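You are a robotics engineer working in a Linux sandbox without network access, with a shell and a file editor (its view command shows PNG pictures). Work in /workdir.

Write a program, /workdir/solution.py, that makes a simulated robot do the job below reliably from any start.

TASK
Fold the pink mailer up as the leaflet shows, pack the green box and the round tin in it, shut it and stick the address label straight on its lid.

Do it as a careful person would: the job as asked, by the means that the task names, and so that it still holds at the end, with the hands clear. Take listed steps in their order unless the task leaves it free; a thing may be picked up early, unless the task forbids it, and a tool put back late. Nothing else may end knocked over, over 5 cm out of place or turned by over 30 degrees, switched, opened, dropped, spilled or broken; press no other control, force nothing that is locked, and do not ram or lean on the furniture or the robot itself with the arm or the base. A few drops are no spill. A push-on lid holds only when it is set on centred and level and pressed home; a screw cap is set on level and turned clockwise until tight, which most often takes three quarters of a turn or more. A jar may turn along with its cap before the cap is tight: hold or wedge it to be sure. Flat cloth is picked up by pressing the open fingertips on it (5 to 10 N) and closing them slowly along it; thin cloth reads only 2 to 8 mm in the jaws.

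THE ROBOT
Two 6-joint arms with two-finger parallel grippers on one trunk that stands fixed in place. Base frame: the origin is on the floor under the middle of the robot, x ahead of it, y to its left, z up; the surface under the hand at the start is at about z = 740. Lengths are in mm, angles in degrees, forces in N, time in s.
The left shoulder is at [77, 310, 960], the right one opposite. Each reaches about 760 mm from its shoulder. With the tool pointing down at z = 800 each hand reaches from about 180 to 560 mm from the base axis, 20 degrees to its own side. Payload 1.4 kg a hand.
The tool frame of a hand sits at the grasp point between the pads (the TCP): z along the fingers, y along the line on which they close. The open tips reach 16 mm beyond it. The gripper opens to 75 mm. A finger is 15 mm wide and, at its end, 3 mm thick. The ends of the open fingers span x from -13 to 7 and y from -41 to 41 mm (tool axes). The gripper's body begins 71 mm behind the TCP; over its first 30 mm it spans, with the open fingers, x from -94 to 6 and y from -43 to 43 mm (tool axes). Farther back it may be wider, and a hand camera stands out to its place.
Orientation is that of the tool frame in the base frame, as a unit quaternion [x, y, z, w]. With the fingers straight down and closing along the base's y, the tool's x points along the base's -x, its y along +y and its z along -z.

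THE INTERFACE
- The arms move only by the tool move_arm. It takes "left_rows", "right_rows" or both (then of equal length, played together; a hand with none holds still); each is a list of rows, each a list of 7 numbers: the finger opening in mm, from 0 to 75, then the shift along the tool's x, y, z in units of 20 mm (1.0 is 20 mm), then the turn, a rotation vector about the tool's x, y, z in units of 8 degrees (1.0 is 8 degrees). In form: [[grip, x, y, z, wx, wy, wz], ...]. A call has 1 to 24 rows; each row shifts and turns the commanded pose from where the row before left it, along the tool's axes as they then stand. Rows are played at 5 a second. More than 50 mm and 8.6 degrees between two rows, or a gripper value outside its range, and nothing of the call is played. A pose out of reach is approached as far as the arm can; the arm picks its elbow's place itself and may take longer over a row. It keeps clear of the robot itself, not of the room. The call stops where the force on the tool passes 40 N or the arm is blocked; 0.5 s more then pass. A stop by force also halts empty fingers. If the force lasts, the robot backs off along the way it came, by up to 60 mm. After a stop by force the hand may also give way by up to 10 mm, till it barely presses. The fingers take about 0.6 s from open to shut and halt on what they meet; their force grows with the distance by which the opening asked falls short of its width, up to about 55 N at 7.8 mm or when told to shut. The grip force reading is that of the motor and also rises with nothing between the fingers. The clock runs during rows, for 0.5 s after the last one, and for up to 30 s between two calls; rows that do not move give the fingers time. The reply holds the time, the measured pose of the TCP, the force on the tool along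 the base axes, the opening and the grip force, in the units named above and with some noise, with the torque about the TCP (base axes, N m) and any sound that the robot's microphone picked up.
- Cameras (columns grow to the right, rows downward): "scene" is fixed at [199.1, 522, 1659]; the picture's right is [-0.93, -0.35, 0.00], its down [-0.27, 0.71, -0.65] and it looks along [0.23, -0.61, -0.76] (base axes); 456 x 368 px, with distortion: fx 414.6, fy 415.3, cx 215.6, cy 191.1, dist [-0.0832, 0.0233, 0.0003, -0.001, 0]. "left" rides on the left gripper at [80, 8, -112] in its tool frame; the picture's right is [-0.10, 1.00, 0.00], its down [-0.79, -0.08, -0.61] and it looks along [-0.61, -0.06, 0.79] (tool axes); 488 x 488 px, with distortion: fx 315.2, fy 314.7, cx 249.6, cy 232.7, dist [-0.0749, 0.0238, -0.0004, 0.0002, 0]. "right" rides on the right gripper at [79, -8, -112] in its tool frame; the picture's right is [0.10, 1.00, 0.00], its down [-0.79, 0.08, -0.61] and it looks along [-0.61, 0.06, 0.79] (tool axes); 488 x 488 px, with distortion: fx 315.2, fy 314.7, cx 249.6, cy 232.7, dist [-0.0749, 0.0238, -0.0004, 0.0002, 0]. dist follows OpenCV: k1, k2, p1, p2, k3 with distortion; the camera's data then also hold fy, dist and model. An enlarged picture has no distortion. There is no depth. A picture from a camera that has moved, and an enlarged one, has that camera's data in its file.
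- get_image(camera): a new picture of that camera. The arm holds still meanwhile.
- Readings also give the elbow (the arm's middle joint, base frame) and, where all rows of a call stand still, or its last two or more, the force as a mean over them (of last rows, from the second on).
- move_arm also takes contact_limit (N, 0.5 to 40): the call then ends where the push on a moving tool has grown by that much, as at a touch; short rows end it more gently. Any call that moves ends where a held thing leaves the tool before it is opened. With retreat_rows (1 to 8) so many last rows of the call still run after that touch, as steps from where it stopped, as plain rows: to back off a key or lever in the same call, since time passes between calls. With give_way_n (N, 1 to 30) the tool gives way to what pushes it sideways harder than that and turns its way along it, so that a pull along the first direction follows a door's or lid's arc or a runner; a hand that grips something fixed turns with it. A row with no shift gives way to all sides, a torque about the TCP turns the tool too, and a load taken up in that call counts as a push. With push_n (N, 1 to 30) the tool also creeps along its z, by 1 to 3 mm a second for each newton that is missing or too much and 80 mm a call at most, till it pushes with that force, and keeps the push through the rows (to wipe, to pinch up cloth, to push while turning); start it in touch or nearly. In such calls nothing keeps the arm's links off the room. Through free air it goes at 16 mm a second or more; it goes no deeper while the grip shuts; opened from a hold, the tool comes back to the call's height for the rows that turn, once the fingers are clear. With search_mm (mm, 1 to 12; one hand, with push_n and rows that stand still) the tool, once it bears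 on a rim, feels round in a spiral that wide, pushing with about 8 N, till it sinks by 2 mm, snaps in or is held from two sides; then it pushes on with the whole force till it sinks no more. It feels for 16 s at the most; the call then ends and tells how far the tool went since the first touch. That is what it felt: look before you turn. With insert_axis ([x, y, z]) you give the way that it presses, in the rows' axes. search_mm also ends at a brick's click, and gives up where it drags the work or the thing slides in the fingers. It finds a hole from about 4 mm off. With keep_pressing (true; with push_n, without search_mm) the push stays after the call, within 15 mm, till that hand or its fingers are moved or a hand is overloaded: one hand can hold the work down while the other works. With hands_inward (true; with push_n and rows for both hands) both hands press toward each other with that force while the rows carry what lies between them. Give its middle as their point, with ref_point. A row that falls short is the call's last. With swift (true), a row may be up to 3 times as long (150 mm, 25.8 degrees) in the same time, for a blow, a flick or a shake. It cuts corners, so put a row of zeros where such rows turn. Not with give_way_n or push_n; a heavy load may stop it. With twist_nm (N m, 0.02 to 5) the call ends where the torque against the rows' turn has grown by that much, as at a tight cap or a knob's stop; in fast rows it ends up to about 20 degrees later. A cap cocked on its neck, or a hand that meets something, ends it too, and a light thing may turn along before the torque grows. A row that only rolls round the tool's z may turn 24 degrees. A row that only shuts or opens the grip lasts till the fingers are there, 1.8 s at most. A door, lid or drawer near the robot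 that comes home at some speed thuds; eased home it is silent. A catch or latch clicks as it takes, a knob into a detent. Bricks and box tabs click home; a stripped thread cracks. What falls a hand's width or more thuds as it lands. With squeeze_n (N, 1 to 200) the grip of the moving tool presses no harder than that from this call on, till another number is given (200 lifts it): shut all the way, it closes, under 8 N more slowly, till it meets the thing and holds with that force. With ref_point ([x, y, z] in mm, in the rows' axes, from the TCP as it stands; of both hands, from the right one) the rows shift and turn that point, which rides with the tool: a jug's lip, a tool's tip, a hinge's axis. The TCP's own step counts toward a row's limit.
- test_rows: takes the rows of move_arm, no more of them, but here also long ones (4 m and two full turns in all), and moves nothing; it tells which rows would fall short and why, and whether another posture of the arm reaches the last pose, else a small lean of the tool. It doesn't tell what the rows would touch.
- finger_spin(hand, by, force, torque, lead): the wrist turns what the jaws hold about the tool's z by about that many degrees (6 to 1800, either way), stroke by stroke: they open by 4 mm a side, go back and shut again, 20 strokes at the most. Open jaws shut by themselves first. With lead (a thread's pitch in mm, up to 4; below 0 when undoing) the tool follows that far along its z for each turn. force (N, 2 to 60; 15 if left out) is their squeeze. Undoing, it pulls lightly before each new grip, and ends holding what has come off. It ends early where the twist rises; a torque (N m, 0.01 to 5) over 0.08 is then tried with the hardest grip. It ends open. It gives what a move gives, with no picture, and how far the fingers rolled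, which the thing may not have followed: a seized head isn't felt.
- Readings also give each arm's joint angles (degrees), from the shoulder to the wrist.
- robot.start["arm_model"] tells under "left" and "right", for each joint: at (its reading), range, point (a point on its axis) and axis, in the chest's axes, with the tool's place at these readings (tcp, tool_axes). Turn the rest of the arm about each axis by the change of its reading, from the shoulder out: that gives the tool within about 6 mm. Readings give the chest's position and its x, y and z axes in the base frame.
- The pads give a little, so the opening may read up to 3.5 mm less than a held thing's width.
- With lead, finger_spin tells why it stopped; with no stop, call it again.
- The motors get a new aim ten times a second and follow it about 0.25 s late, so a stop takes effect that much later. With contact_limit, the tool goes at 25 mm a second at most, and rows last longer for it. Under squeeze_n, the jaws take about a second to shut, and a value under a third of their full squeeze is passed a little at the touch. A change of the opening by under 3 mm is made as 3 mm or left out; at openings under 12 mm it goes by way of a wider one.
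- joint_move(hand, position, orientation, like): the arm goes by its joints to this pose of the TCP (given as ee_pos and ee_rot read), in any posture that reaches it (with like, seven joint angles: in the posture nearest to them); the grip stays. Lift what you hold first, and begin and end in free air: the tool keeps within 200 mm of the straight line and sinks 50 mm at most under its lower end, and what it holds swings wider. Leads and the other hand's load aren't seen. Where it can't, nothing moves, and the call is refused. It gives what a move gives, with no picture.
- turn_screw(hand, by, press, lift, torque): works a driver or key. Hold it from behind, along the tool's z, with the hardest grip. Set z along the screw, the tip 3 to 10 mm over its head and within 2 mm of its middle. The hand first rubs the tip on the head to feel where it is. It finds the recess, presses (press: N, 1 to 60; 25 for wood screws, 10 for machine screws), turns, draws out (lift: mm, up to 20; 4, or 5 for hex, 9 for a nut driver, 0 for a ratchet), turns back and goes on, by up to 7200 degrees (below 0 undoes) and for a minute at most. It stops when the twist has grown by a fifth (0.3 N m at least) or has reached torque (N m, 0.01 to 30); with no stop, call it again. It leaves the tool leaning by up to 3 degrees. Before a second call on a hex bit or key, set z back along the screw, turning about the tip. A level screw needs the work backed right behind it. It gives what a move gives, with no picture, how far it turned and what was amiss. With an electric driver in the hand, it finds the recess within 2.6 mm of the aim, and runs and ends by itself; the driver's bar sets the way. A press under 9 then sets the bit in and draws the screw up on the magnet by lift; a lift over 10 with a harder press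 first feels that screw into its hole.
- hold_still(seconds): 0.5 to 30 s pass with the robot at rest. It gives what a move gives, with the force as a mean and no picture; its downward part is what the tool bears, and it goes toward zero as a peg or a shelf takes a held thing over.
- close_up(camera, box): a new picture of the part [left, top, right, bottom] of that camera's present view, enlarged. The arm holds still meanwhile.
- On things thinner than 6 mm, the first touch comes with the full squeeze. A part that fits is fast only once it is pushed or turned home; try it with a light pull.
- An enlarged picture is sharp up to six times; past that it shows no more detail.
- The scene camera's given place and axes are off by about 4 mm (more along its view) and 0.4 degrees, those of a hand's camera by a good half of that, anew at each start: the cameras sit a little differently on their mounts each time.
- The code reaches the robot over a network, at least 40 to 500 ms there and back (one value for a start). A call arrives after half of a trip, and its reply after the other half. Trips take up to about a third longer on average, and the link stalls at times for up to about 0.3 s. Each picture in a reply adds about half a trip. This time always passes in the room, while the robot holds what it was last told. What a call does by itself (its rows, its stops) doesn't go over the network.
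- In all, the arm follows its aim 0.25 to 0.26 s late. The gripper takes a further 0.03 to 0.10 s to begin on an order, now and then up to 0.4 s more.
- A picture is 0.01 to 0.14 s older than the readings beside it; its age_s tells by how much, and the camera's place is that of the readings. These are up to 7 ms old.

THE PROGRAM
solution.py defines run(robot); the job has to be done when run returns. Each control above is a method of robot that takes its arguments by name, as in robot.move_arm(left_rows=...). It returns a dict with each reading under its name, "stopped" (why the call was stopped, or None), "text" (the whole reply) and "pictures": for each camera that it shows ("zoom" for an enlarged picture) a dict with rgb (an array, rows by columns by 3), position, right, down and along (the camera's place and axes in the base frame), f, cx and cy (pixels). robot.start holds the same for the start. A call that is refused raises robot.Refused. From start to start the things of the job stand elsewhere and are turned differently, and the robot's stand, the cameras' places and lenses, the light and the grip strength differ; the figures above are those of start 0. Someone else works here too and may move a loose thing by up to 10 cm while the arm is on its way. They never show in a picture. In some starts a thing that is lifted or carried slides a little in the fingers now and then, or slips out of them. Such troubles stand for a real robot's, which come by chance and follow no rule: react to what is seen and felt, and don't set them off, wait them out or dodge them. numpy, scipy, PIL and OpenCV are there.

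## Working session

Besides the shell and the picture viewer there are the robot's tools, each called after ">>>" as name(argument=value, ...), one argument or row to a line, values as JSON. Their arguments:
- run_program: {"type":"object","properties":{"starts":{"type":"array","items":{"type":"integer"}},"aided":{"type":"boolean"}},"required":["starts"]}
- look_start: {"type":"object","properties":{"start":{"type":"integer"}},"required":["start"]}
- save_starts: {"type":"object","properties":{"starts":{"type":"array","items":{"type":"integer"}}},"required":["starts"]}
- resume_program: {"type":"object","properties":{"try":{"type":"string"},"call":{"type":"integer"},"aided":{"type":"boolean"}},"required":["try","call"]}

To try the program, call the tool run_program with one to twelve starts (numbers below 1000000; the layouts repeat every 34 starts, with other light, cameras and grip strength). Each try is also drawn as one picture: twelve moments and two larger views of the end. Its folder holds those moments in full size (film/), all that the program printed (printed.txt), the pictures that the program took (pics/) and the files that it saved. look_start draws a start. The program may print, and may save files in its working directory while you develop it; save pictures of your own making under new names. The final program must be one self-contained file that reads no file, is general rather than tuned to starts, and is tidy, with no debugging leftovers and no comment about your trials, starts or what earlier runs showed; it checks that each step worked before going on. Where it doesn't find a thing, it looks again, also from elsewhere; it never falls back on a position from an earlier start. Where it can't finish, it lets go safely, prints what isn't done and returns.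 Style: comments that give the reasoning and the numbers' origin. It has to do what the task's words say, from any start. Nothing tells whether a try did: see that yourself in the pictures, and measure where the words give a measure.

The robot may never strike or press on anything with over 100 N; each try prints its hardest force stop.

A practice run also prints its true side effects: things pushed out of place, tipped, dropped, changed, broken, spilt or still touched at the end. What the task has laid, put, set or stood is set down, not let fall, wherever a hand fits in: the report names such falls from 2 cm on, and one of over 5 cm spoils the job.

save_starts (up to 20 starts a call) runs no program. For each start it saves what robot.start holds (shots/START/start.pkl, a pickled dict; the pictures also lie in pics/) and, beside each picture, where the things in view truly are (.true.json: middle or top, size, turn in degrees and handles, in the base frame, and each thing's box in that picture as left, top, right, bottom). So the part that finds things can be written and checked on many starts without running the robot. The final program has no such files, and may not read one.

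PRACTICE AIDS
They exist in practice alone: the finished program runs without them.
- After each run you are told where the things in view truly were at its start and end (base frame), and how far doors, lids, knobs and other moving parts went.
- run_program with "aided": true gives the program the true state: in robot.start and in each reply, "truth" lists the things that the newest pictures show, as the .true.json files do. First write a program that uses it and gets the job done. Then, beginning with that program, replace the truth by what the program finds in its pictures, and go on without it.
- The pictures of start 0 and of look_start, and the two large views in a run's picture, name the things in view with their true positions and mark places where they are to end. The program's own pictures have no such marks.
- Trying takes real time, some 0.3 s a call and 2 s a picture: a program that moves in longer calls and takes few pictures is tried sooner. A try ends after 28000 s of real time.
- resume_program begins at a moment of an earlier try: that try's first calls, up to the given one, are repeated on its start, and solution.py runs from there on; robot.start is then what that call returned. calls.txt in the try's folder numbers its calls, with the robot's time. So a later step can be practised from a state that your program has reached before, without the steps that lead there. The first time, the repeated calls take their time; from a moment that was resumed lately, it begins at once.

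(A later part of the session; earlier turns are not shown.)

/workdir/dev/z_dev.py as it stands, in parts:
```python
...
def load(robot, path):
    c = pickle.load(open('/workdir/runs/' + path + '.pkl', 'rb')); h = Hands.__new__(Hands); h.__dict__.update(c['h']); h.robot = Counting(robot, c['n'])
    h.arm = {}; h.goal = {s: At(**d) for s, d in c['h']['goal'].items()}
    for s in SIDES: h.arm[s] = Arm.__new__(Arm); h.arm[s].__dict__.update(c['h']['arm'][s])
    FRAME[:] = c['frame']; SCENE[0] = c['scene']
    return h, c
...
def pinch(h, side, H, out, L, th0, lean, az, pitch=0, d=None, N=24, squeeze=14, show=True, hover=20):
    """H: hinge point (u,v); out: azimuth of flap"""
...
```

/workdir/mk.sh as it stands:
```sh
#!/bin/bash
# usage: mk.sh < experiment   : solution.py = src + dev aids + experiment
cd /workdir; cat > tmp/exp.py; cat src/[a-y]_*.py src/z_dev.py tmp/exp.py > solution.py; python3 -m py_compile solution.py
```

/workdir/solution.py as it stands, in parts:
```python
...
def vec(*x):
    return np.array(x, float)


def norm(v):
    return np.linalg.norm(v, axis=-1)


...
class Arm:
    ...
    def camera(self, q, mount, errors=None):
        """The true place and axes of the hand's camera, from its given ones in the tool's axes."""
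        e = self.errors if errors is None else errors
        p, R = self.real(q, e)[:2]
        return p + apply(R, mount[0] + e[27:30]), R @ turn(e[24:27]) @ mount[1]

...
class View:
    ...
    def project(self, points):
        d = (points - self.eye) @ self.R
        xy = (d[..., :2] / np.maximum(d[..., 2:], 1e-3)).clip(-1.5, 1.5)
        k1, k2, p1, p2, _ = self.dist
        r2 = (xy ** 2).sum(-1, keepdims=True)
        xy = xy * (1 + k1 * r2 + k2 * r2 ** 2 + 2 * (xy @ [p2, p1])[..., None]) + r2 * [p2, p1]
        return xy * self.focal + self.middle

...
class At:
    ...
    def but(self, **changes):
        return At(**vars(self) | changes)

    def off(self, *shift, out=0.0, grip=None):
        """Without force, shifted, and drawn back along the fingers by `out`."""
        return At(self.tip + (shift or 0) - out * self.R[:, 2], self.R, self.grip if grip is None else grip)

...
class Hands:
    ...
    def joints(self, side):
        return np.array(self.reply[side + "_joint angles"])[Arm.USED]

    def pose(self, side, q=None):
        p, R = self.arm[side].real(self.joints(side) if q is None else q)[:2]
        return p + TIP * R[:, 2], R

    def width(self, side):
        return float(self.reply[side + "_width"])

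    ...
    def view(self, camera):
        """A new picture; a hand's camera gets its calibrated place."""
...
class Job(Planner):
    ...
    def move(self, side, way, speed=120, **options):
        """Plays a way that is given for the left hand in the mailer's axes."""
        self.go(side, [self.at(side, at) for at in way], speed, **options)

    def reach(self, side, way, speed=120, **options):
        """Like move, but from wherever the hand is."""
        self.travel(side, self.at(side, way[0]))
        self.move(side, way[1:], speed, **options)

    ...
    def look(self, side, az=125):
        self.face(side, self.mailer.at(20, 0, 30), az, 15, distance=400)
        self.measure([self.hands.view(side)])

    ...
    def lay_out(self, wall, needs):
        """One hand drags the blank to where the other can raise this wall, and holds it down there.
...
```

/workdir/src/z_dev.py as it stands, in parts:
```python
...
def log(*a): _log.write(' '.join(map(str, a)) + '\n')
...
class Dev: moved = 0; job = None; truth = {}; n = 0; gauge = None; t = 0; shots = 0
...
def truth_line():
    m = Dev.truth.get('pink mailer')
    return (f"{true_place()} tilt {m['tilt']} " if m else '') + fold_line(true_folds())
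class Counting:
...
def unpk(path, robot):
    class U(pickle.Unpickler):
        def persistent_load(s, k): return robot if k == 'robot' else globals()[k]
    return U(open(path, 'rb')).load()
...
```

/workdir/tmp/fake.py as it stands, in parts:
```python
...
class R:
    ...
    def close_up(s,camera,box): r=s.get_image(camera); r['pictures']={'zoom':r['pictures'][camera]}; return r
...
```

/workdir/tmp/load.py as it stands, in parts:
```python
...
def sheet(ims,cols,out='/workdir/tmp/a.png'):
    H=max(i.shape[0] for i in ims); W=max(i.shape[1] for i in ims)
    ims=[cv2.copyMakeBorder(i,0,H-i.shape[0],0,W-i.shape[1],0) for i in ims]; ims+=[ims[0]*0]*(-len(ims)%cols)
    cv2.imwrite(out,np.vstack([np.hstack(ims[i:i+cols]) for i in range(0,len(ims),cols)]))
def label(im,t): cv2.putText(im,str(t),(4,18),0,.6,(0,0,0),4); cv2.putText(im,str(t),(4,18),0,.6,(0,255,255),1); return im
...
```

```bash
cd /workdir; ls -ld --time-style=full-iso runs/08[1-9]*; for r in runs/08[12]*; do echo == $r; cut -c1-175 $r/log.txt; done
```

```text
drwxr-xr-x 4 agent agent 4096 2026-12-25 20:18:47.586514391 +0000 runs/081_start39
drwxr-xr-x 4 agent agent 4096 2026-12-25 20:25:20.674533183 +0000 runs/082_start48
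== runs/081_start39
RESUME /workdir/runs/080_start39/ck0 0.0
#56 65.4 ===== ck0 @56 raising the back wall
   PLAN [323.5 -71.    2.8] -> [323.5 -71.    2.8] cost 0 () 0.0s
   PLAN [323.5 -71.    2.8] -> [342. -12.  12.] cost 22 () 0.3s
#57 67.8 travel/travel R7 at [-30.3 -99.4  65.4] d [-2.3  0.1 -1.9] r [-0.   0.5 -0.3] F [ 0.3 -1.3  1.4] 
#58 69.2 lay_out/hold_base R3 at [-29.7 -67.4  18.5] d [-1.7 -1.4 -0.6] r [-0.2  0.4 -0.2] F [ 0.7 -0.8  1.6] 
#59 70.9 lay_out/hold_base R5 at [-30.5 -66.9   4.1] d [-2.5 -0.9 -1. ] r [-0.5  0.6  0.3] F [0.4 1.5 5.5] 
#60 72.9 raise_back/lay_out R7 at [-35.4 -68.2   1.6] d [-7.4 -2.2 -1.6] r [-0.7  1.5  0.3] F [ 2.1  0.4 20.7] 
#61 75.0 travel/travel L6 at [-23.  136.6 238.3] d [-0.9  0.8  2.1] r [-0.   0.3 -0.1] F [-3.5  1.1 -2.7] 
#64 LOOK l true [323.5 -71.    2.8] tilt 0  | moved [0. 0. 0.] | err [0. 0. 0.] {} 0.0s
#65 77.5 travel/travel L5 at [73.3 99.9 50.6] d [-2.4 -0.1 -2.2] r [ 0.1 -0.2 -0. ] F [-1.9  0.6  0.8] 
#66 78.7 raise_back/start_crease L2 at [ 74.5 100.4  25.6] d [-1.2  0.4 -0.2] r [ 0.1 -0.1  0.1] F [ 1.2 -1.9  3.3] 
#67 79.8 raise_back/start_crease L2 at [ 74.8 101.   11.7] d [-0.9  1.  -0.1] r [0.3 0.3 0.3] F [-3.6  3.6  1. ] 
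#68 82.8 raise_back/start_crease L12 at [72.8 98.1 -3.2] d [-2.9 -1.9 -1. ] r [-0.3  0.6 -0. ] F [-0.8 -0.1 23.8] 
#69 88.9 raise_back/start_crease L3 at [71.7 99.5 -3.9] d [-4.  -0.5 -1.7] r [-0.2  1.   0.1] F [ 0.6 -1.5 23.8] w 72.0 
#70 94.4 raise_back/start_crease L24 at [ 43.5 101.1   6.7] d [-19.4   1.1 -15.5] r [ 0.4  4.3 -1. ] F [-1.2 -3.2 20.3] w 31.3 
#71   >> [323.5 -71.    2.8] tilt 0 
#72 99.6 raise_back/start_crease L21 at [ 76.8 100.1  59.9] d [ 1.1  0.1 -1.9] r [-0.1 -0.2  0.2] F [ 0.1  0.7 -1.5] 
#73 101.5 travel/travel L5 at [-24.5 138.9 237.5] d [-2.5  3.   1.3] r [ 0.2 -0.1 -0.1] F [-4.6  5.2 -3.5] 
#76 LOOK l true [323.5 -71.    2.8] tilt 0  | moved [0. 0. 0.] | err [0. 0. 0.] {'B': 14} 0.0s
#77 104.3 travel/travel L5 at [75.9 97.9 51.2] d [ 0.2 -2.1 -1.6] r [-0.2 -0.3  0.1] F [-2.3  0.9  0.3] 
#78 105.4 raise_back/start_crease L2 at [ 76.5 100.   26.6] d [ 0.8 -0.   0.8] r [ 0.1 -0.   0.3] F [ 0.3 -0.1  1. ] 
#79 106.5 raise_back/start_crease L2 at [75.3 99.4 12.6] d [-0.4 -0.6  0.8] r [ 0.1 -0.   0.2] F [-2.4  2.1  1.5] 
#80 109.6 raise_back/start_crease L12 at [ 71.4 101.2  -4.7] d [-4.3  1.2 -2.5] r [ 0.3  1.  -0. ] F [ 3.4 -4.8 23.5] 
#81 115.7 raise_back/start_crease L3 at [ 71.5 100.   -4. ] d [-4.2  0.  -1.8] r [ 0.2  1.  -0.1] F [ 1.  -1.5 24.5] w 73.1 
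#82 121.2 raise_back/start_crease L24 at [ 43.2 101.5   6.7] d [-19.6   1.5 -15.5] r [ 0.7  4.7 -1.1] F [-2.6 -2.9 20.7] w 31.7 
#83   >> [323.5 -71.    2.8] tilt 0 
#84 126.4 raise_back/start_crease L21 at [78.7 99.5 60.2] d [ 3.  -0.5 -1.6] r [-0.2 -0.   0.2] F [ 0.9 -2.4 -1.9] 
#85 128.2 travel/travel L5 at [-23.1 137.8 238.6] d [-1.1  1.9  2.4] r [ 0.2 -0.2 -0.1] F [ 3.1 -3.3  1.3] 
#88 LOOK l true [323.5 -71.    2.8] tilt 0  | moved [0. 0. 0.] | err [0. 0. 0.] {'B': 14} 0.0s
#89 130.8 travel/travel L5 at [75.2 97.5 51.3] d [-0.5 -2.5 -1.5] r [-0.2  0.1 -0.3] F [-7.5  7.6  1.3] 
#90 131.9 raise_back/start_crease L2 at [ 75.1 101.1  25.6] d [-0.6  1.1 -0.2] r [0.3 0.4 0.2] F [ 0.5 -0.1  1.8] 
#91 133.0 raise_back/start_crease L2 at [ 73.2 102.6  10.7] d [-2.5  2.6 -1.1] r [0.3 0.2 0.2] F [-3.9  3.7  0.7] 
#92 136.2 raise_back/start_crease L12 at [73.4 99.3 -3.9] d [-2.3 -0.7 -1.7] r [-0.3  0.7  0.1] F [-1.7  1.3 24.2] 
#93 142.2 raise_back/start_crease L3 at [ 71.6 100.5  -4.3] d [-4.1  0.5 -2.1] r [0.2 1.1 0.1] F [ 2.  -4.1 24.4] w 71.6 
#94 147.8 raise_back/start_crease L24 at [ 43.9 100.4   6.7] d [-18.9   0.4 -15.5] r [ 0.2  4.1 -1.1] F [-2.7 -2.6 20.7] w 29.9 
#95   >> [323.5 -71.    2.8] tilt 0 
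#96 152.9 raise_back/start_crease L21 at [78.4 99.5 61.8] d [ 2.7 -0.5  0. ] r [-0.3 -0.4  0.3] F [ 0.1 -0.2 -1.8] 
#97 154.7 travel/travel L5 at [-24.5 137.  236.2] d [-2.5  1.2  0. ] r [ 0.4 -0.1 -0.1] F [ 4.5 -2.8  3.1] 
#100 LOOK l true [323.5 -71.    2.8] tilt 0  | moved [0. 0. 0.] | err [0. 0. 0.] {'B': 14} 0.0s
#101 157.2 travel/travel L5 at [75.6 97.  51. ] d [-0.1 -3.  -1.8] r [-0.6 -0.   0.2] F [ 2.7 -3.3 -0.4] 
#102 158.3 raise_back/start_crease L2 at [76.3 99.8 25.4] d [ 0.6 -0.2 -0.4] r [0.1 0.1 0.3] F [ 0.5 -0.3  1.4] 
#103 159.4 raise_back/start_crease L2 at [ 74.9 100.4  11.6] d [-0.8  0.4 -0.2] r [0.1 0.2 0.3] F [ 1.2 -0.2  1.3] 
#104 162.5 raise_back/start_crease L12 at [ 71.5 101.7  -4.6] d [-4.2  1.7 -2.4] r [ 0.4  1.  -0.2] F [ 1.9 -3.6 24.5] 
#105 168.6 raise_back/start_crease L3 at [ 72.2 100.4  -3.6] d [-3.5  0.4 -1.4] r [ 0.2  1.  -0.1] F [ 0.7 -1.7 23.6] w 72.4 
#106 174.1 raise_back/start_crease L24 at [ 44.3 102.6   7. ] d [-18.5   2.6 -15.2] r [ 0.5  4.5 -1.2] F [-2.1 -3.4 19.3] w 31.7 
#107   >> [323.5 -71.    2.8] tilt 0 
#108 179.3 raise_back/start_crease L21 at [ 78.5 101.7  62.9] d [2.8 1.7 1.1] r [-0.  -0.1  0.2] F [-4.1  3.8 -0.9] 
#109 181.1 travel/travel L5 at [-23.7 137.5 235. ] d [-1.7  1.6 -1.2] r [ 0.4 -0.3 -0.4] F [ 4.2 -3.   2.2] 
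#112 LOOK l true [323.5 -71.    2.8] tilt 0  | moved [0. 0. 0.] | err [0. 0. 0.] {'B': 14} 0.0s
   PRINT raising the back wall: the back crease will not start
#113 185.7 recover/let_go R15 at [ -27.1 -118.5   80. ] d [0.9 1.1 2.3] r [ 0.1 -0.5  0.2] F [-0.7  1.9 -2.1] 
#114 187.2 travel/travel R4 at [ -53.8 -247.4  159.4] d [ 2.7  0.3 -0.4] r [ 0.1 -0.3  0.4] F [ 2.7  1.5 -1. ] 
#115 188.4 travel/travel L2 at [-57.2 121.5 235. ] d [-1.4  1.1 -1.2] r [0.  0.  0.2] F [-2.3  4.8 -2.9] 
#118 LOOK l true [323.4 -70.    2.8] tilt 0  | moved [-0.  1.  0.] | err [ 0. -1.  0.] {} 0.0s
===== FAILED raising the back wall
   PRINT FAILED raising the back wall
== runs/082_start48
RESUME /workdir/runs/080_start48/ck0 0.0
#56 62.9 ===== ck0 @56 raising the back wall
   PLAN [320.8 -43.    4.1] -> [342. -55.   0.] cost 1 () 0.3s
   PLAN [320.8 -43.    4.1] -> [350.  -45.5  15. ] cost 57 () 0.3s
#57 65.5 travel/travel R7 at [ -29.4 -100.4   66.5] d [-1.4 -0.9 -0.8] r [-0.3  0.2 -0.2] F [-2.7 -1.5 -0.4] 
#58 66.8 lay_out/hold_base R3 at [-28.  -66.8  18. ] d [ 0.  -0.8 -1.1] r [ 0.1 -0.1 -0. ] F [ 0.4 -1.4  1.7] 
#59 68.5 lay_out/hold_base R5 at [-29.7 -67.7   5. ] d [-1.7 -1.7 -0.1] r [-0.4  0.2 -0.1] F [ 0.3 -1.   9. ] 
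#60 69.6 raise_back/lay_out R2 at [-27.9 -69.1   4.8] d [ 0.1 -3.1 -0.3] r [-0.6 -0.  -0.3] F [-2.9  0.3  7.1] 
#61 70.7 lay_out/haul R2 at [-12.3 -77.7   5. ] d [-0.1 -0.4 -0.1] r [-0.5  0.   0.1] F [-6.9  2.1  9.6] 
#62 73.0 raise_back/lay_out R8 at [-36.1 -69.3   0.9] d [-8.1 -3.3 -2.4] r [-1.2  1.1  0.1] F [-0.8 -0.6 24.6] 
#63 75.0 travel/travel L6 at [-27.9 132.  236.4] d [ 0.3 -1.9  0.2] r [-0.1 -0.1 -0.3] F [-5.   4.  -3.4] 
#66 LOOK l true [335.8 -49.    3.1] tilt 0  | moved [-7.6  4.6  2.9] | err [ 7.6 -4.6 -2.9] {} 0.0s
#67 77.5 travel/travel L5 at [76.4 99.5 52.3] d [ 0.7 -0.5 -0.5] r [0.  0.4 0.2] F [-7.3  6.6  0.8] 
#68 78.6 raise_back/start_crease L2 at [ 75.6 101.1  25.4] d [-0.1  1.1 -0.4] r [-0.1  0.1  0.2] F [0.4 0.2 1.6] 
#69 79.7 raise_back/start_crease L2 at [ 75.9 101.   12.1] d [0.2 1.  0.3] r [-0.2  0.   0.2] F [ 0.1 -0.4  1.1] 
#70 82.8 raise_back/start_crease L12 at [ 72.4 101.3  -0.8] d [-3.3  1.3  1.4] r [-0.   0.9 -0.1] F [ 4.  -1.1 25.7] 
#71 88.9 raise_back/start_crease L3 at [ 72.1 101.1  -0.1] d [-3.6  1.1  2.1] r [-0.1  1.  -0. ] F [ 2.3 -0.4 24.9] w 71.1 
#72 94.4 raise_back/start_crease L24 at [ 48.  103.8  11.4] d [-14.8   3.8 -10.8] r [ 0.8  3.3 -0.6] F [-2.7 -1.9 22.2] w 31.2 
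#73   >> [335.8 -49.    3.1] tilt 0 
#74 99.6 raise_back/start_crease L21 at [ 79.5 101.4  64. ] d [3.8 1.4 2.2] r [ 0.1 -0.5 -0.1] F [ 6.1 -5.4 -1.1] 
#75 101.3 travel/travel L5 at [-21.6 138.4 237.2] d [-0.2  2.4  1. ] r [ 0.  -0.5  0. ] F [ 2.8 -1.1  2. ] 
#78 LOOK l true [335.8 -49.    3.1] tilt 0  | moved [0. 0. 0.] | err [0. 0. 0.] {'B': 14} 0.0s
#79 103.8 travel/travel L5 at [74.4 99.1 53.2] d [-1.3 -0.9  0.4] r [-0.1 -0.1 -0.1] F [-7.6  5.8  0.8] 
#80 104.9 raise_back/start_crease L2 at [ 74.1 102.5  23.9] d [-1.6  2.5 -1.9] r [0.3 0.6 0.1] F [-5.   3.9  1.3] 
#81 106.0 raise_back/start_crease L2 at [75.9 99.3 10.5] d [ 0.2 -0.7 -1.3] r [ 0.2 -0.  -0.1] F [-0.5  0.4 -0.1] 
#82 109.3 raise_back/start_crease L12 at [ 71.8 100.8  -1.1] d [-3.9  0.8  1.1] r [ 0.1  1.1 -0.1] F [ 2.2 -2.7 26. ] 
#83 115.4 raise_back/start_crease L3 at [ 73.4 100.4  -0. ] d [-2.3  0.4  2.2] r [-0.   0.9 -0. ] F [-1.2  0.4 26.2] w 73.0 
#84 121.0 raise_back/start_crease L24 at [ 47.1 102.4  11. ] d [-15.7   2.4 -11.2] r [ 0.9  3.7 -0.7] F [-2.8 -1.4 21.9] w 28.1 
#85   >> [336.8 -49.    3.1] tilt 0 
#86 126.1 raise_back/start_crease L21 at [77.9 99.  62.5] d [ 2.2 -1.   0.7] r [-0.  -0.3 -0.2] F [ 6.6 -4.4 -2.1] 
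#87 128.0 travel/travel L5 at [-20.1 135.6 238.3] d [ 1.3 -0.4  2.1] r [ 0.1 -0.3 -0. ] F [ 3.8 -3.2  2.3] 
#90 LOOK l true [336.8 -49.    3.1] tilt 0  | moved [1. 0. 0.] | err [-1. -0.  0.] {'B': 14} 0.0s
#91 130.4 travel/travel L5 at [74.  98.1 53.1] d [-1.7 -1.9  0.3] r [-0.1  0.1  0.1] F [-4.4  3.9  1.1] 
#92 131.5 raise_back/start_crease L2 at [ 73.2 100.8  24.6] d [-2.5  0.8 -1.2] r [0.3 0.4 0.1] F [-0.3  0.6  0.5] 
#93 132.6 raise_back/start_crease L2 at [ 74.6 100.8  11.8] d [-1.1  0.8 -0. ] r [0.2 0.3 0.1] F [-0.2  0.   1.4] 
#94 135.7 raise_back/start_crease L12 at [ 73.1 101.    0.1] d [-2.6  1.   2.3] r [-0.4  0.8 -0.1] F [-0.5  0.6 27. ] 
#95 142.3 raise_back/start_crease L3 at [ 72.3 102.2  -0.6] d [-3.4  2.2  1.6] r [-0.3  1.   0.2] F [ 1.1 -1.4 26.8] w 72.2 
#96 147.8 raise_back/start_crease L24 at [ 46.2 103.3  10.7] d [-16.6   3.3 -11.5] r [ 0.2  3.3 -0.9] F [-3.1 -1.8 22.2] w 28.9 
#97   >> [336.8 -48.    2.1] tilt 0 
#98 153.1 raise_back/start_crease L21 at [ 78.7 101.1  61.5] d [ 3.   1.1 -0.3] r [-0.2 -0.4  0.1] F [-5.1  4.5 -1.3] 
#99 154.9 travel/travel L5 at [-22.4 136.  237.4] d [-1.  -0.1  1.2] r [-0.2 -0.3 -0.4] F [ 3.4 -3.3  1.5] 
#102 LOOK l true [336.8 -48.    2.1] tilt 0  | moved [-0.  1. -1.] | err [ 0. -1.  1.] {'B': 14} 0.0s
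#103 157.4 travel/travel L5 at [75.9 98.5 51.1] d [ 0.2 -1.5 -1.7] r [ 0.1 -0.2 -0.3] F [-7.1  5.4  1. ] 
#104 158.5 raise_back/start_crease L2 at [ 73.7 101.7  24.2] d [-2.   1.7 -1.6] r [0.2 0.3 0.2] F [-5.8  5.3  0.6] 
#105 159.6 raise_back/start_crease L2 at [ 75.5 100.4  11.9] d [-0.2  0.4  0.1] r [-0.1 -0.   0.2] F [ 3.5 -3.7 -1.2] 
#106 162.7 raise_back/start_crease L12 at [ 73.9 100.4  -0.7] d [-1.8  0.4  1.5] r [-0.6  0.9  0.2] F [ 0.5 -1.  26.2] 
#107 168.8 raise_back/start_crease L3 at [73.2 99.9 -0.2] d [-2.5 -0.1  2. ] r [-0.4  1.   0.1] F [-0.4 -0.4 25.1] w 69.5 
#108 174.3 raise_back/start_crease L24 at [ 47.9 101.9  10.6] d [-14.9   1.9 -11.6] r [ 0.4  3.3 -0.6] F [-2.1 -0.5 22. ] w 29.3 
#109   >> [337.8 -48.    2.1] tilt 0 
#110 179.5 raise_back/start_crease L21 at [ 78.2 100.5  62. ] d [2.5 0.5 0.2] r [-0.1 -0.1  0.1] F [-1.5  0.1 -1.6] 
#111 181.2 travel/travel L5 at [-24.3 135.7 235.3] d [-0.5  0.3 -0.9] r [ 0.1 -0.  -0.2] F [ 3.8 -3.8  3.4] 
#114 LOOK l true [337.8 -48.    2.1] tilt 0  | moved [1. 0. 0.] | err [-1. -0.  0.] {'B': 14} 0.0s
   PRINT raising the back wall: the back crease will not start
#115 185.7 recover/let_go R15 at [ -26.4 -123.3   79. ] d [0.1 1.1 1.3] r [ 0.  -0.3  0.4] F [-3.1  1.5 -2. ] 
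#116 187.2 travel/travel R4 at [ -54.4 -249.1  160.7] d [ 1.  -0.7  0.9] r [-0.1 -0.3 -0.2] F [-0.2 -0.3 -2.7] 
#117 188.3 travel/travel L2 at [-58.1 119.9 237.1] d [-0.8  0.5  0.9] r [-0.1  0.1  0.1] F [ 1.  -1.6 -1.6] 
#120 LOOK l true [337.8 -48.    2.1] tilt 0  | moved [0. 0. 0.] | err [0. 0. 0.] {} 0.0s
===== FAILED raising the back wall
   PRINT FAILED raising the back wall
```

```bash
cd /workdir; sed -n 405,420p runs/033_start5/solution.py | cut -c1-200; cat >> src/z_dev.py <<'EOF'
def resumed(robot):
    key = lambda r: vec(r['t'], *r['left_joint angles'], *r['right_joint angles'])
    d, _, path = min((norm(np.load(f) - key(robot.start)), -os.path.getmtime(f), f[:-4]) for f in glob.glob('/workdir/runs/*/ck*.npy'))
    log('RESUME', path, round(d, 1)); j, d = unpk(path + '.pkl', Counting(robot)); Dev.job = j
    for k, v in d.items(): setattr(Dev, k, v)
    Dev.n = Dev.moved = d.get('moved', Dev.n - 1); Dev.aided = robot.start.get('truth') is not None; j.cheat = Dev.aided
    return j
def tip_shot(j, side, finger=0, half=60, tag=''):
    g = j.hands.width(side) / 2 * finger; x, y = 249.6 + 315 * (g + 8 * (1 if side == 'right' else -1)) / 150, 232.7 - 315 * 0.1
    if not hasattr(Dev, 'mount'): Dev.mount = {}
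    if side not in Dev.mount: Dev.mount[side] = j.hands.view(side)
    v = Dev.mount[side]; v.eye, v.R = j.hands.arm[side].camera(j.hands.joints(side), v.mount); p, R = j.hands.pose(side)
    x, y = v.project(p + g * R[:, 1])
    r = j.hands.robot.close_up(camera=side, box=[max(0, x - half), max(0, y - half), min(487, x + half), min(487, y + half)])
    cv2.imwrite(f'v{Dev.n:03d}{tag}.jpg', r['pictures']['zoom']['rgb'][..., ::-1]); log(f'#{Dev.n}   >> {tag}', truth_line())
EOF
./mk.sh <<'EOF'
def run(robot):
    j = resumed(robot); side = j.lay_out('back', back_needs); j.look(side, 110)
    down, leaning = pinch('back', 0)
    j.reach(side, [down.off(0, 0, 55), down.off(0, 0, 28)], squeeze_n=200); j.move(side, [down.off(0, 0, 14)], 40)
    j.move(side, [down.off(0, 0, 2), down], 40); tip_shot(j, side, 1, 40)
    j.move(side, [down.but(grip=45)] * 2, squeeze_n=11); tip_shot(j, side, 1, 40); log(j.hands.reply['left_grip_force'])
    for at in leaning[:4]:
        j.move(side, [at], 40); tip_shot(j, side, 1, 40); log(j.hands.reply['left_grip_force'], j.hands.reply['left_wrist_torque'])
EOF
cat > tmp/vs.py <<'EOF'
import sys,glob,cv2,numpy as np
exec(open('/workdir/tmp/load.py').read())
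r,size,cols=sys.argv[1],int(sys.argv[2]),int(sys.argv[3]); pat=sys.argv[4] if len(sys.argv)>4 else 'v*.jpg'
ims=[]
for f in sorted(glob.glob(f'/workdir/runs/{r}/{pat}')):
    im=cv2.imread(f); ims.append(label(cv2.resize(im,(size,size*im.shape[0]//im.shape[1]),interpolation=cv2.INTER_AREA),f.split('/')[-2][9:]+' '+f.split('/')[-1][1:-4]))
sheet(ims,cols)
EOF
```

```text
        way = []
        for angle in np.arange(start + 2, 135, 4.0):
            span = rim(angle) - inner
            flat = np.hypot(span @ out, span[2])
            tilt = np.degrees(np.arctan2(span[2], span @ out) - np.arcsin((above - 1.2) / flat))
            if tilt > lean:
                break
            Q = turn(axis * tilt)
            middle = inner + Q @ across * (span @ (Q @ across)) / 2
            lift = 2 * turn(axis * angle) @ UP
            way.append(self.at(middle - [0, 0, 2], Q @ upright, 30, hold, cross(inner - middle, hold) + cross(span, lift)))
        for first in range(0, len(way), self.chunk):
            self.hands.move(**{side: way[first:first + self.chunk]}, speed=40)
            self.note()
        # Lean back the same way and let the card spring back between the fingers.
        width = self.hands.width(side)
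```

>>> resume_program(
  try="080_start48",
  call=56,
  aided=true,
)

```text
start 48: the program ran to its end; ended at 94 s after 26 calls; force stops 0; side effects: mo mailer is still touched; mo mailer front is still touched; mo mailer left back ear is still touched; mo mailer left side is still touched; picture: runs/083_start48/film.png
truly, at the start (base frame, mm): pink mailer middle [321.0, -39.0, 741.0], turned -86.0 degrees; green box middle [361.0, 203.0, 749.0], turned -12.0 degrees; pink mailer inside top [325.0, -39.0, 743.0], turned -86.0 degrees; round tin middle [466.0, 218.0, 748.0], turned 32.0 degrees; address label middle [453.0, -302.0, 815.0], turned -99.0 degrees; pink mailer left inner wall middle [307.0, 142.0, 741.0], turned to 0.0 degrees (shut 90.0, open 0.0); pink mailer left wall top middle [309.0, 110.0, 741.0], turned to 0.0 degrees (shut 90.0, open 0.0); pink mailer left outer wall middle [312.0, 78.0, 741.0], turned to -0.0 degrees (shut 90.0, open 0.0); pink mailer left back ear middle [394.0, 75.0, 741.0], turned to 0.0 degrees (shut 90.0, open 0.0); pink mailer front wall middle [238.0, -45.0, 741.0], turned to 0.0 degrees (shut 90.0, open 0.0); pink mailer right front ear middle [248.0, -154.0, 741.0], turned to -0.0 degrees (shut 90.0, open 0.0); pink mailer left front ear middle [231.0, 63.0, 741.0], turned to -0.0 degrees (shut 90.0, open 0.0); pink mailer left lid wing middle [478.0, 71.0, 741.0], turned to 0.0 degrees (shut 90.0, open 0.0); pink mailer right outer wall middle [330.0, -156.0, 741.0], turned to -0.0 degrees (shut 90.0, open 0.0); pink mailer right wall top middle [332.0, -189.0, 741.0], turned to 0.0 degrees (shut 90.0, open 0.0); earth block middle [480.0, 358.0, 760.0], turned -90.0 degrees
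truly, at the end (base frame, mm): pink mailer middle [335.0, -44.0, 741.0], turned -87.0 degrees; green box middle [361.0, 203.0, 749.0], turned -12.0 degrees; pink mailer inside top [339.0, -44.0, 743.0], turned -87.0 degrees; address label middle [453.0, -302.0, 815.0], turned -99.0 degrees; pink mailer left back ear middle [411.0, 68.0, 750.0], turned to 8.3 degrees (shut 90.0, open 0.0); pink mailer right outer wall middle [341.0, -162.0, 741.0], turned to 0.0 degrees (shut 90.0, open 0.0); pink mailer right front ear middle [259.0, -156.0, 742.0], turned to 0.0 degrees (shut 90.0, open 0.0); pink mailer left outer wall middle [330.0, 73.0, 741.0], turned to -0.0 degrees (shut 90.0, open 0.0); pink mailer right wall top middle [342.0, -194.0, 742.0], turned to -0.0 degrees (shut 90.0, open 0.0); pink mailer left wall top middle [329.0, 105.0, 741.0], turned to 0.3 degrees (shut 90.0, open 0.0); pink mailer left lid wing middle [494.0, 61.0, 761.0], turned to 0.0 degrees (shut 90.0, open 0.0); pink mailer front wall middle [253.0, -48.0, 741.0], turned to 0.0 degrees (shut 90.0, open 0.0); pink mailer back wall middle [418.0, -41.0, 747.0], turned to 10.0 degrees (shut 90.0, open 0.0); pink mailer right inner wall middle [343.0, -226.0, 742.0], turned to -0.0 degrees (shut 90.0, open 0.0); pink mailer left inner wall middle [327.0, 137.0, 742.0], turned to 0.0 degrees (shut 90.0, open 0.0); pink mailer right back ear middle [421.0, -149.0, 746.0], turned to 0.0 degrees (shut 90.0, open 0.0)
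truly, parts that move: pink mailer left inner wall turns from 90 (shut) to 0 (open) degrees: 0 at the start, 0 to 0 on the way, 0 at the end; pink mailer left wall top turns from 90 (shut) to 0 (open) degrees: 0 at the start, 0 to 0.3 on the way, 0.3 at the end; pink mailer left outer wall turns from 90 (shut) to 0 (open) degrees: -0 at the start, -0 to -0 on the way, -0 at the end; pink mailer left back ear turns from 90 (shut) to 0 (open) degrees: 0 at the start, 0 to 8.3 on the way, 8.3 at the end; pink mailer front wall turns from 90 (shut) to 0 (open) degrees: 0 at the start, 0 to 0 on the way, 0 at the end; pink mailer right front ear turns from 90 (shut) to 0 (open) degrees: -0 at the start, -0 to -0 on the way, 0 at the end; pink mailer left front ear turns from 90 (shut) to 0 (open) degrees: -0 at the start, -0 to -0 on the way, 0 at the end; pink mailer left lid wing turns from 90 (shut) to 0 (open) degrees: 0 at the start, 0 to 0 on the way, 0 at the end
```

```bash
cd /workdir; tail -21 runs/083*/log.txt | cut -c1-150; python3 tmp/vs.py '083*' 420 3
```

```text
#66 LOOK l true [334.8 -48.    3.1] tilt 0  | moved [-7.2  4.8  2.8] | err [ 7.2 -4.8 -2.8] {} 0.0s
#67 77.5 travel/travel L5 at [ 76.6 101.   51.3] d [ 0.9  1.  -1.5] r [0.2 0.2 0.3] F [-6.8  4.8  0.4] 
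#68 78.6 _run_module_as_main/_run_code L2 at [ 75.7 101.3  26.1] d [0.  1.3 0.3] r [ 0.   0.1 -0. ] F [-3.9  3.5  2.1] 
#69 79.7 _run_module_as_main/_run_code L2 at [ 75.7 100.5  12.2] d [0.  0.5 0.4] r [ 0.   0.1 -0.1] F [ 0.1 -0.4  1.4] 
#70 82.7 _run_module_as_main/_run_code L12 at [73.2 99.5  0. ] d [-2.5 -0.5  2.2] r [-0.4  0.7 -0.1] F [ 1.3  1.4 26.1] 
#72   >>  [334.8 -48.    3.1] tilt 0 
#73 89.2 _run_module_as_main/_run_code L2 at [72.7 99.5  0.4] d [-3.  -0.5  2.6] r [-0.5  0.8 -0. ] F [ 0.1  0.2 25.6] w 72.2 
#74   >>  [334.8 -48.    3.1] tilt 0 
12.8
#75 90.3 _run_module_as_main/_run_code L1 at [ 74.  100.    0.8] d [ 0.1 -0.   0.3] r [-0.3  0.  -0. ] F [-1.1  0.7 21. ] w 72.2 
#76   >>  [334.8 -48.    3.1] tilt 0 
12.6 [-0.02, 0.85, -0.12]
#77 91.5 _run_module_as_main/_run_code L1 at [ 72.2 100.    2.2] d [-1.6  0.  -0.3] r [-0.4  0.7 -0.1] F [ 3.8 -2.3 21.6] w 71.8 
#78   >>  [334.8 -48.    3.1] tilt 0 B=3 Lbe=2
11.6 [0.0, 1.11, 0.01]
#79 92.6 _run_module_as_main/_run_code L1 at [ 72.1 100.3   4.3] d [-1.5  0.3 -0.1] r [-0.7  1.   0. ] F [ 3.8 -3.1 22. ] w 71.8 
#80   >>  [334.8 -48.    3.1] tilt 0 B=7 Lbe=4
10.8 [-0.03, 1.04, 0.0]
#81 93.7 _run_module_as_main/_run_code L1 at [71.6 99.9  6.5] d [-1.6 -0.1  0.2] r [-1.1  0.9 -0. ] F [ 1.9 -0.9 23.7] w 71.4 
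#82   >>  [334.8 -48.    3.1] tilt 0 B=10 Lbe=8
9.4 [-0.01, 1.12, -0.01]
```

View /workdir/tmp/a.png

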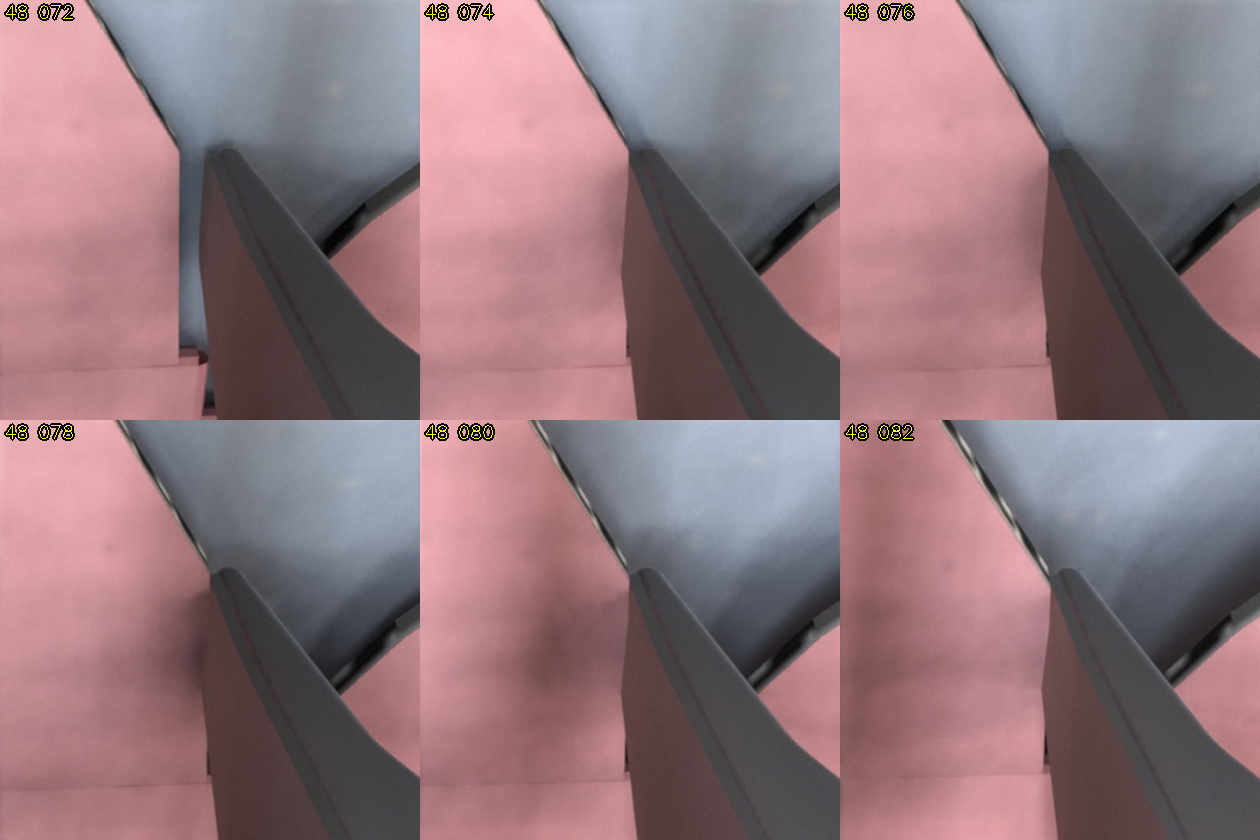

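```bash
cd /workdir; ls; wc -l src/*; cat mk.sh; cat src/a_core.py
```

```text
__pycache__
dev
dry.sh
last.sh
mk.sh
old
pics
runs
shots
solution.py
src
start0
tmp
   202 src/a_core.py
    70 src/b_shape.py
   140 src/c_model.py
   140 src/d_see.py
   153 src/e_hands.py
    27 src/f_calibrate.py
   117 src/g_bench.py
   178 src/h_ways.py
   169 src/i_worker.py
    99 src/j_planner.py
   567 src/k_job.py
   173 src/z_dev.py
  2035 total
#!/bin/bash
# usage: mk.sh < experiment   : solution.py = src + dev aids + experiment
cd /workdir; cat > tmp/exp.py; cat src/[a-y]_*.py src/z_dev.py tmp/exp.py > solution.py; python3 -m py_compile solution.py
import re
from contextlib import suppress

import cv2
import numpy as np
from scipy.ndimage import distance_transform_edt, map_coordinates
from scipy.optimize import least_squares
from scipy.spatial import cKDTree
from scipy.spatial.transform import Rotation

SIDES = ("left", "right")
SIGN = {"left": 1, "right": -1}
OTHER = {"left": "right", "right": "left"}
UP = np.array([0.0, 0.0, 1.0])
TABLE = 740.0
TIP = 16.0  # the fingertips reach this far beyond the TCP


class Failed(Exception):
    """A step that cannot be finished; the text says why."""


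# ---------------------------------------------------------------------------- geometry
# All of it works on single values and on stacks of them. Angles are in degrees.

def vec(*x):
    return np.array(x, float)


def norm(v):
    return np.linalg.norm(v, axis=-1)


def unit(v):
    return v / np.maximum(norm(v), 1e-9)[..., None]


def cross(a, b):
    a, b = np.asarray(a, float), np.asarray(b, float)
    return a[..., [1, 2, 0]] * b[..., [2, 0, 1]] - a[..., [2, 0, 1]] * b[..., [1, 2, 0]]


def apply(R, v):
    return (R @ np.asarray(v, float)[..., None])[..., 0]


def inverse(R):
    return np.swapaxes(R, -1, -2)


def sind(a):
    return np.sin(np.radians(a))


def cosd(a):
    return np.cos(np.radians(a))


def atand(y, x):
    return np.degrees(np.arctan2(y, x))


def wrap(a, period=360):
    return (a + period / 2) % period - period / 2


def turn(rotvec):
    """Rotation matrix of a rotation vector."""
    w = np.radians(np.asarray(rotvec, float))
    a = norm(w)[..., None, None] / np.pi
    K = cross(np.eye(3), w[..., None, :])
    return np.eye(3) + np.sinc(a) * K + 0.5 * np.sinc(a / 2) ** 2 * (K @ K)


def turn_of(R):
    return Rotation.from_matrix(R).as_rotvec(degrees=True)


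def rx(a):
    return turn(np.multiply.outer(a, [1, 0, 0]))


def ry(a):
    return turn(np.multiply.outer(a, [0, 1, 0]))


def rz(a):
    return turn(np.multiply.outer(a, UP))


def held(az, pitch=0.0, lean=0.0):
    """A hand's orientation: fingers down with the camera's side facing the bearing az, then its top
    tipped by pitch towards that side, and the whole leant by lean towards az + 90."""
    return rz(az) @ rx(-lean) @ ry(pitch) @ np.diag([1.0, -1.0, -1.0])


def grid(*axes):
    return np.stack(np.meshgrid(*axes, indexing="ij"), -1).reshape(-1, len(axes)).astype(float)


# ---------------------------------------------------------------------------- the arms

class Arm:
    """One arm's kinematics: as the motors read it, and as it truly stands."""

    USED = [0, 1, 3, 4, 5, 6]  # the third of the seven listed joints does not move
    # The errors that calibration finds, with the spread expected of each: joint zeros (degrees),
    # sag (degrees per N m of gravity), play towards the side that gravity pulls to (degrees),
    # the mount's tilt and shift, and the camera's turn and shift on the gripper.
    SPREAD = np.r_[[1.5] * 3, [3.5] * 3, 0.01, 0.06, 0.1, 0.15, 0.15, 0.01, [0.03] * 3, [0.1] * 3,
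                   0.4, 0.5, 0.1, [10.0] * 3, [0.25] * 3, [2.0] * 3]
    USUAL = np.r_[[0.0] * 6, 0.0, 0.03, 0.05, 0.25, 0.2, 0.0, [0.0] * 3, [0.1] * 3,
                  0.0, -0.7, 0.0, [0.0] * 9]
    STIFFNESS = vec(80, 80, 80, 10, 10, 10)  # N m per radian, from the joints' lag under a push

    def __init__(self, start, side):
        model, chest = start["arm_model"][side], np.array(start["chest position"], float)
        self.at = np.array(model["at"])[self.USED]
        self.range = np.array(model["range"])[self.USED]
        self.points = np.array(model["point"])[self.USED] + chest
        self.axes = unit(np.array(model["axis"])[self.USED])
        self.tcp = np.array(model["tcp"]) + chest
        self.tool = Rotation.from_matrix(np.array(model["tool_axes"]).T).as_matrix()
        self.errors = self.USUAL.copy()
        # With the upper arm upright and the rest pointing ahead, the links' sizes can be read off.
        p, R, P, A = self.chain(vec(0, 0, 90, 0, 90, 0))
        wrist = vec(P[4, 0], P[4, 1], P[5, 2])
        self.wrist = R.T @ (wrist - p)
        self.shoulder = P[1, 0] - P[0, 0], P[1, 2]
        self.links = norm(P[2] - P[1]), norm(P[3] - P[2]), wrist[0] - P[3, 0]
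        self.bend = atand(P[3, 2] - P[2, 2], P[3, 0] - P[2, 0])
        self.sense = np.sign([A[0, 2], A[4, 2], A[5, 0]])

    def chain(self, q):
        """TCP, tool axes, and each joint's point and axis at the joint readings q."""
        steps = turn(self.axes * (q - self.at)[..., None])
        R, t, points, axes = np.eye(3), np.zeros(q.shape[:-1] + (3,)), [], []
        for k, (point, axis) in enumerate(zip(self.points, self.axes)):
            points.append(R @ point + t)
            R = R @ steps[..., k, :, :]
            axes.append(R @ axis)
            t = points[-1] - R @ point
        return R @ self.tcp + t, R @ self.tool, np.stack(points, -2), np.stack(axes, -2)

    def real(self, q, errors=None):
        """Like chain, with the calibrated errors. The links' masses are rough; calibration scales them."""
        e = self.errors if errors is None else errors
        p, R, P, A = self.chain(q)
        middles = np.concatenate([(P[..., :4, :] + P[..., 1:5, :]) / 2, P[..., 5:, :],
                                  (p + R @ vec(-38, 0, -100))[..., None, :]], -2)
        borne = np.triu(np.ones((6, 6))) * 9.81e-3 * vec(0, 1.3, 1.0, 0.45, 0.4, 0.7)
        load = (A * cross(borne @ middles - P * borne.sum(1)[:, None], -UP)).sum(-1)
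        p, R, P, A = self.chain(q + e[:6] + e[6:12] * load + e[12:18] * np.tanh(load / 0.05))
        Q = turn(e[18:21])
        t = self.points[0] + e[21:24] - Q @ self.points[0]
        return p @ Q.T + t, Q @ R, P @ Q.T + t, A @ Q.T

    def camera(self, q, mount, errors=None):
        """The true place and axes of the hand's camera, from its given ones in the tool's axes."""
        e = self.errors if errors is None else errors
        p, R = self.real(q, e)[:2]
        return p + apply(R, mount[0] + e[27:30]), R @ turn(e[24:27]) @ mount[1]

    def ideal(self, p, R):
        """Joint angles of the faultless arm, elbow up. A pose too far off gets an overstretched elbow."""
        upper, fore, hand = self.links
        wrist = p + R @ self.wrist - self.points[0] * [1, 1, 0]
        bearing = atand(wrist[..., 1], wrist[..., 0])
        L = rz(-bearing) @ R
        pitch, yaw = atand(L[..., 0, 2], L[..., 2, 2]) % 360, np.degrees(np.arcsin(L[..., 1, 2].clip(-1, 1)))
        x = apply(rz(-yaw) @ ry(90 - pitch), L[..., 0])
        out = norm(wrist[..., :2]) - hand * sind(pitch) - self.shoulder[0]
        up = wrist[..., 2] - hand * cosd(pitch) - self.shoulder[1]
        cosine = (out ** 2 + up ** 2 - upper ** 2 - fore ** 2) / (2 * upper * fore)
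        elbow = np.degrees(np.arccos(cosine.clip(-1, 1)))
        lift = atand(out, up) - atand(fore * sind(elbow), upper + fore * cosd(elbow))
        elbow = elbow + self.bend
        return np.stack([self.sense[0] * bearing, lift, elbow - 100 * (cosine - 1).clip(0),
                         wrap(pitch - lift - elbow), 90 + self.sense[1] * yaw,
                         self.sense[2] * atand(x[..., 1], -x[..., 2])], -1)

    def solve(self, tip, R, rounds=4):
        """Joint readings at which the fingertips truly have this pose."""
        q = wanted = self.ideal(tip - TIP * R[..., 2], R)
        for _ in range(rounds):
            q = q + wrap(wanted - self.ideal(*self.real(q)[:2])).clip(-12, 12)
        return np.where(wanted[..., 2:3] < self.bend + 8, wanted, q)

    def lead(self, q, push, twist=(0, 0, 0)):
        """The joints are springs: for a force at the fingertips the command must run ahead this far."""
        p, R, P, A = self.chain(q)
        torque = apply(cross(A, (p + TIP * R[..., 2])[..., None, :] - P), push) + apply(A, twist)
        return np.degrees(torque / 1000 / self.STIFFNESS)

    def allowed(self, q):
        """The nearest joint angles that the arm can take."""
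        return q.clip(np.maximum(self.range[:, 0] + 0.5, [-360, -360, self.bend + 6, -360, -360, -360]), self.range[:, 1] - 0.5)

    def margin(self, q):
        """Degrees left to the nearest joint stop; a nearly straight elbow counts as one."""
        stops = np.minimum(q - self.range[:, 0], self.range[:, 1] - q).min(-1)
        return np.minimum(stops, (q[..., 2] - self.bend - 12) / 2)
```

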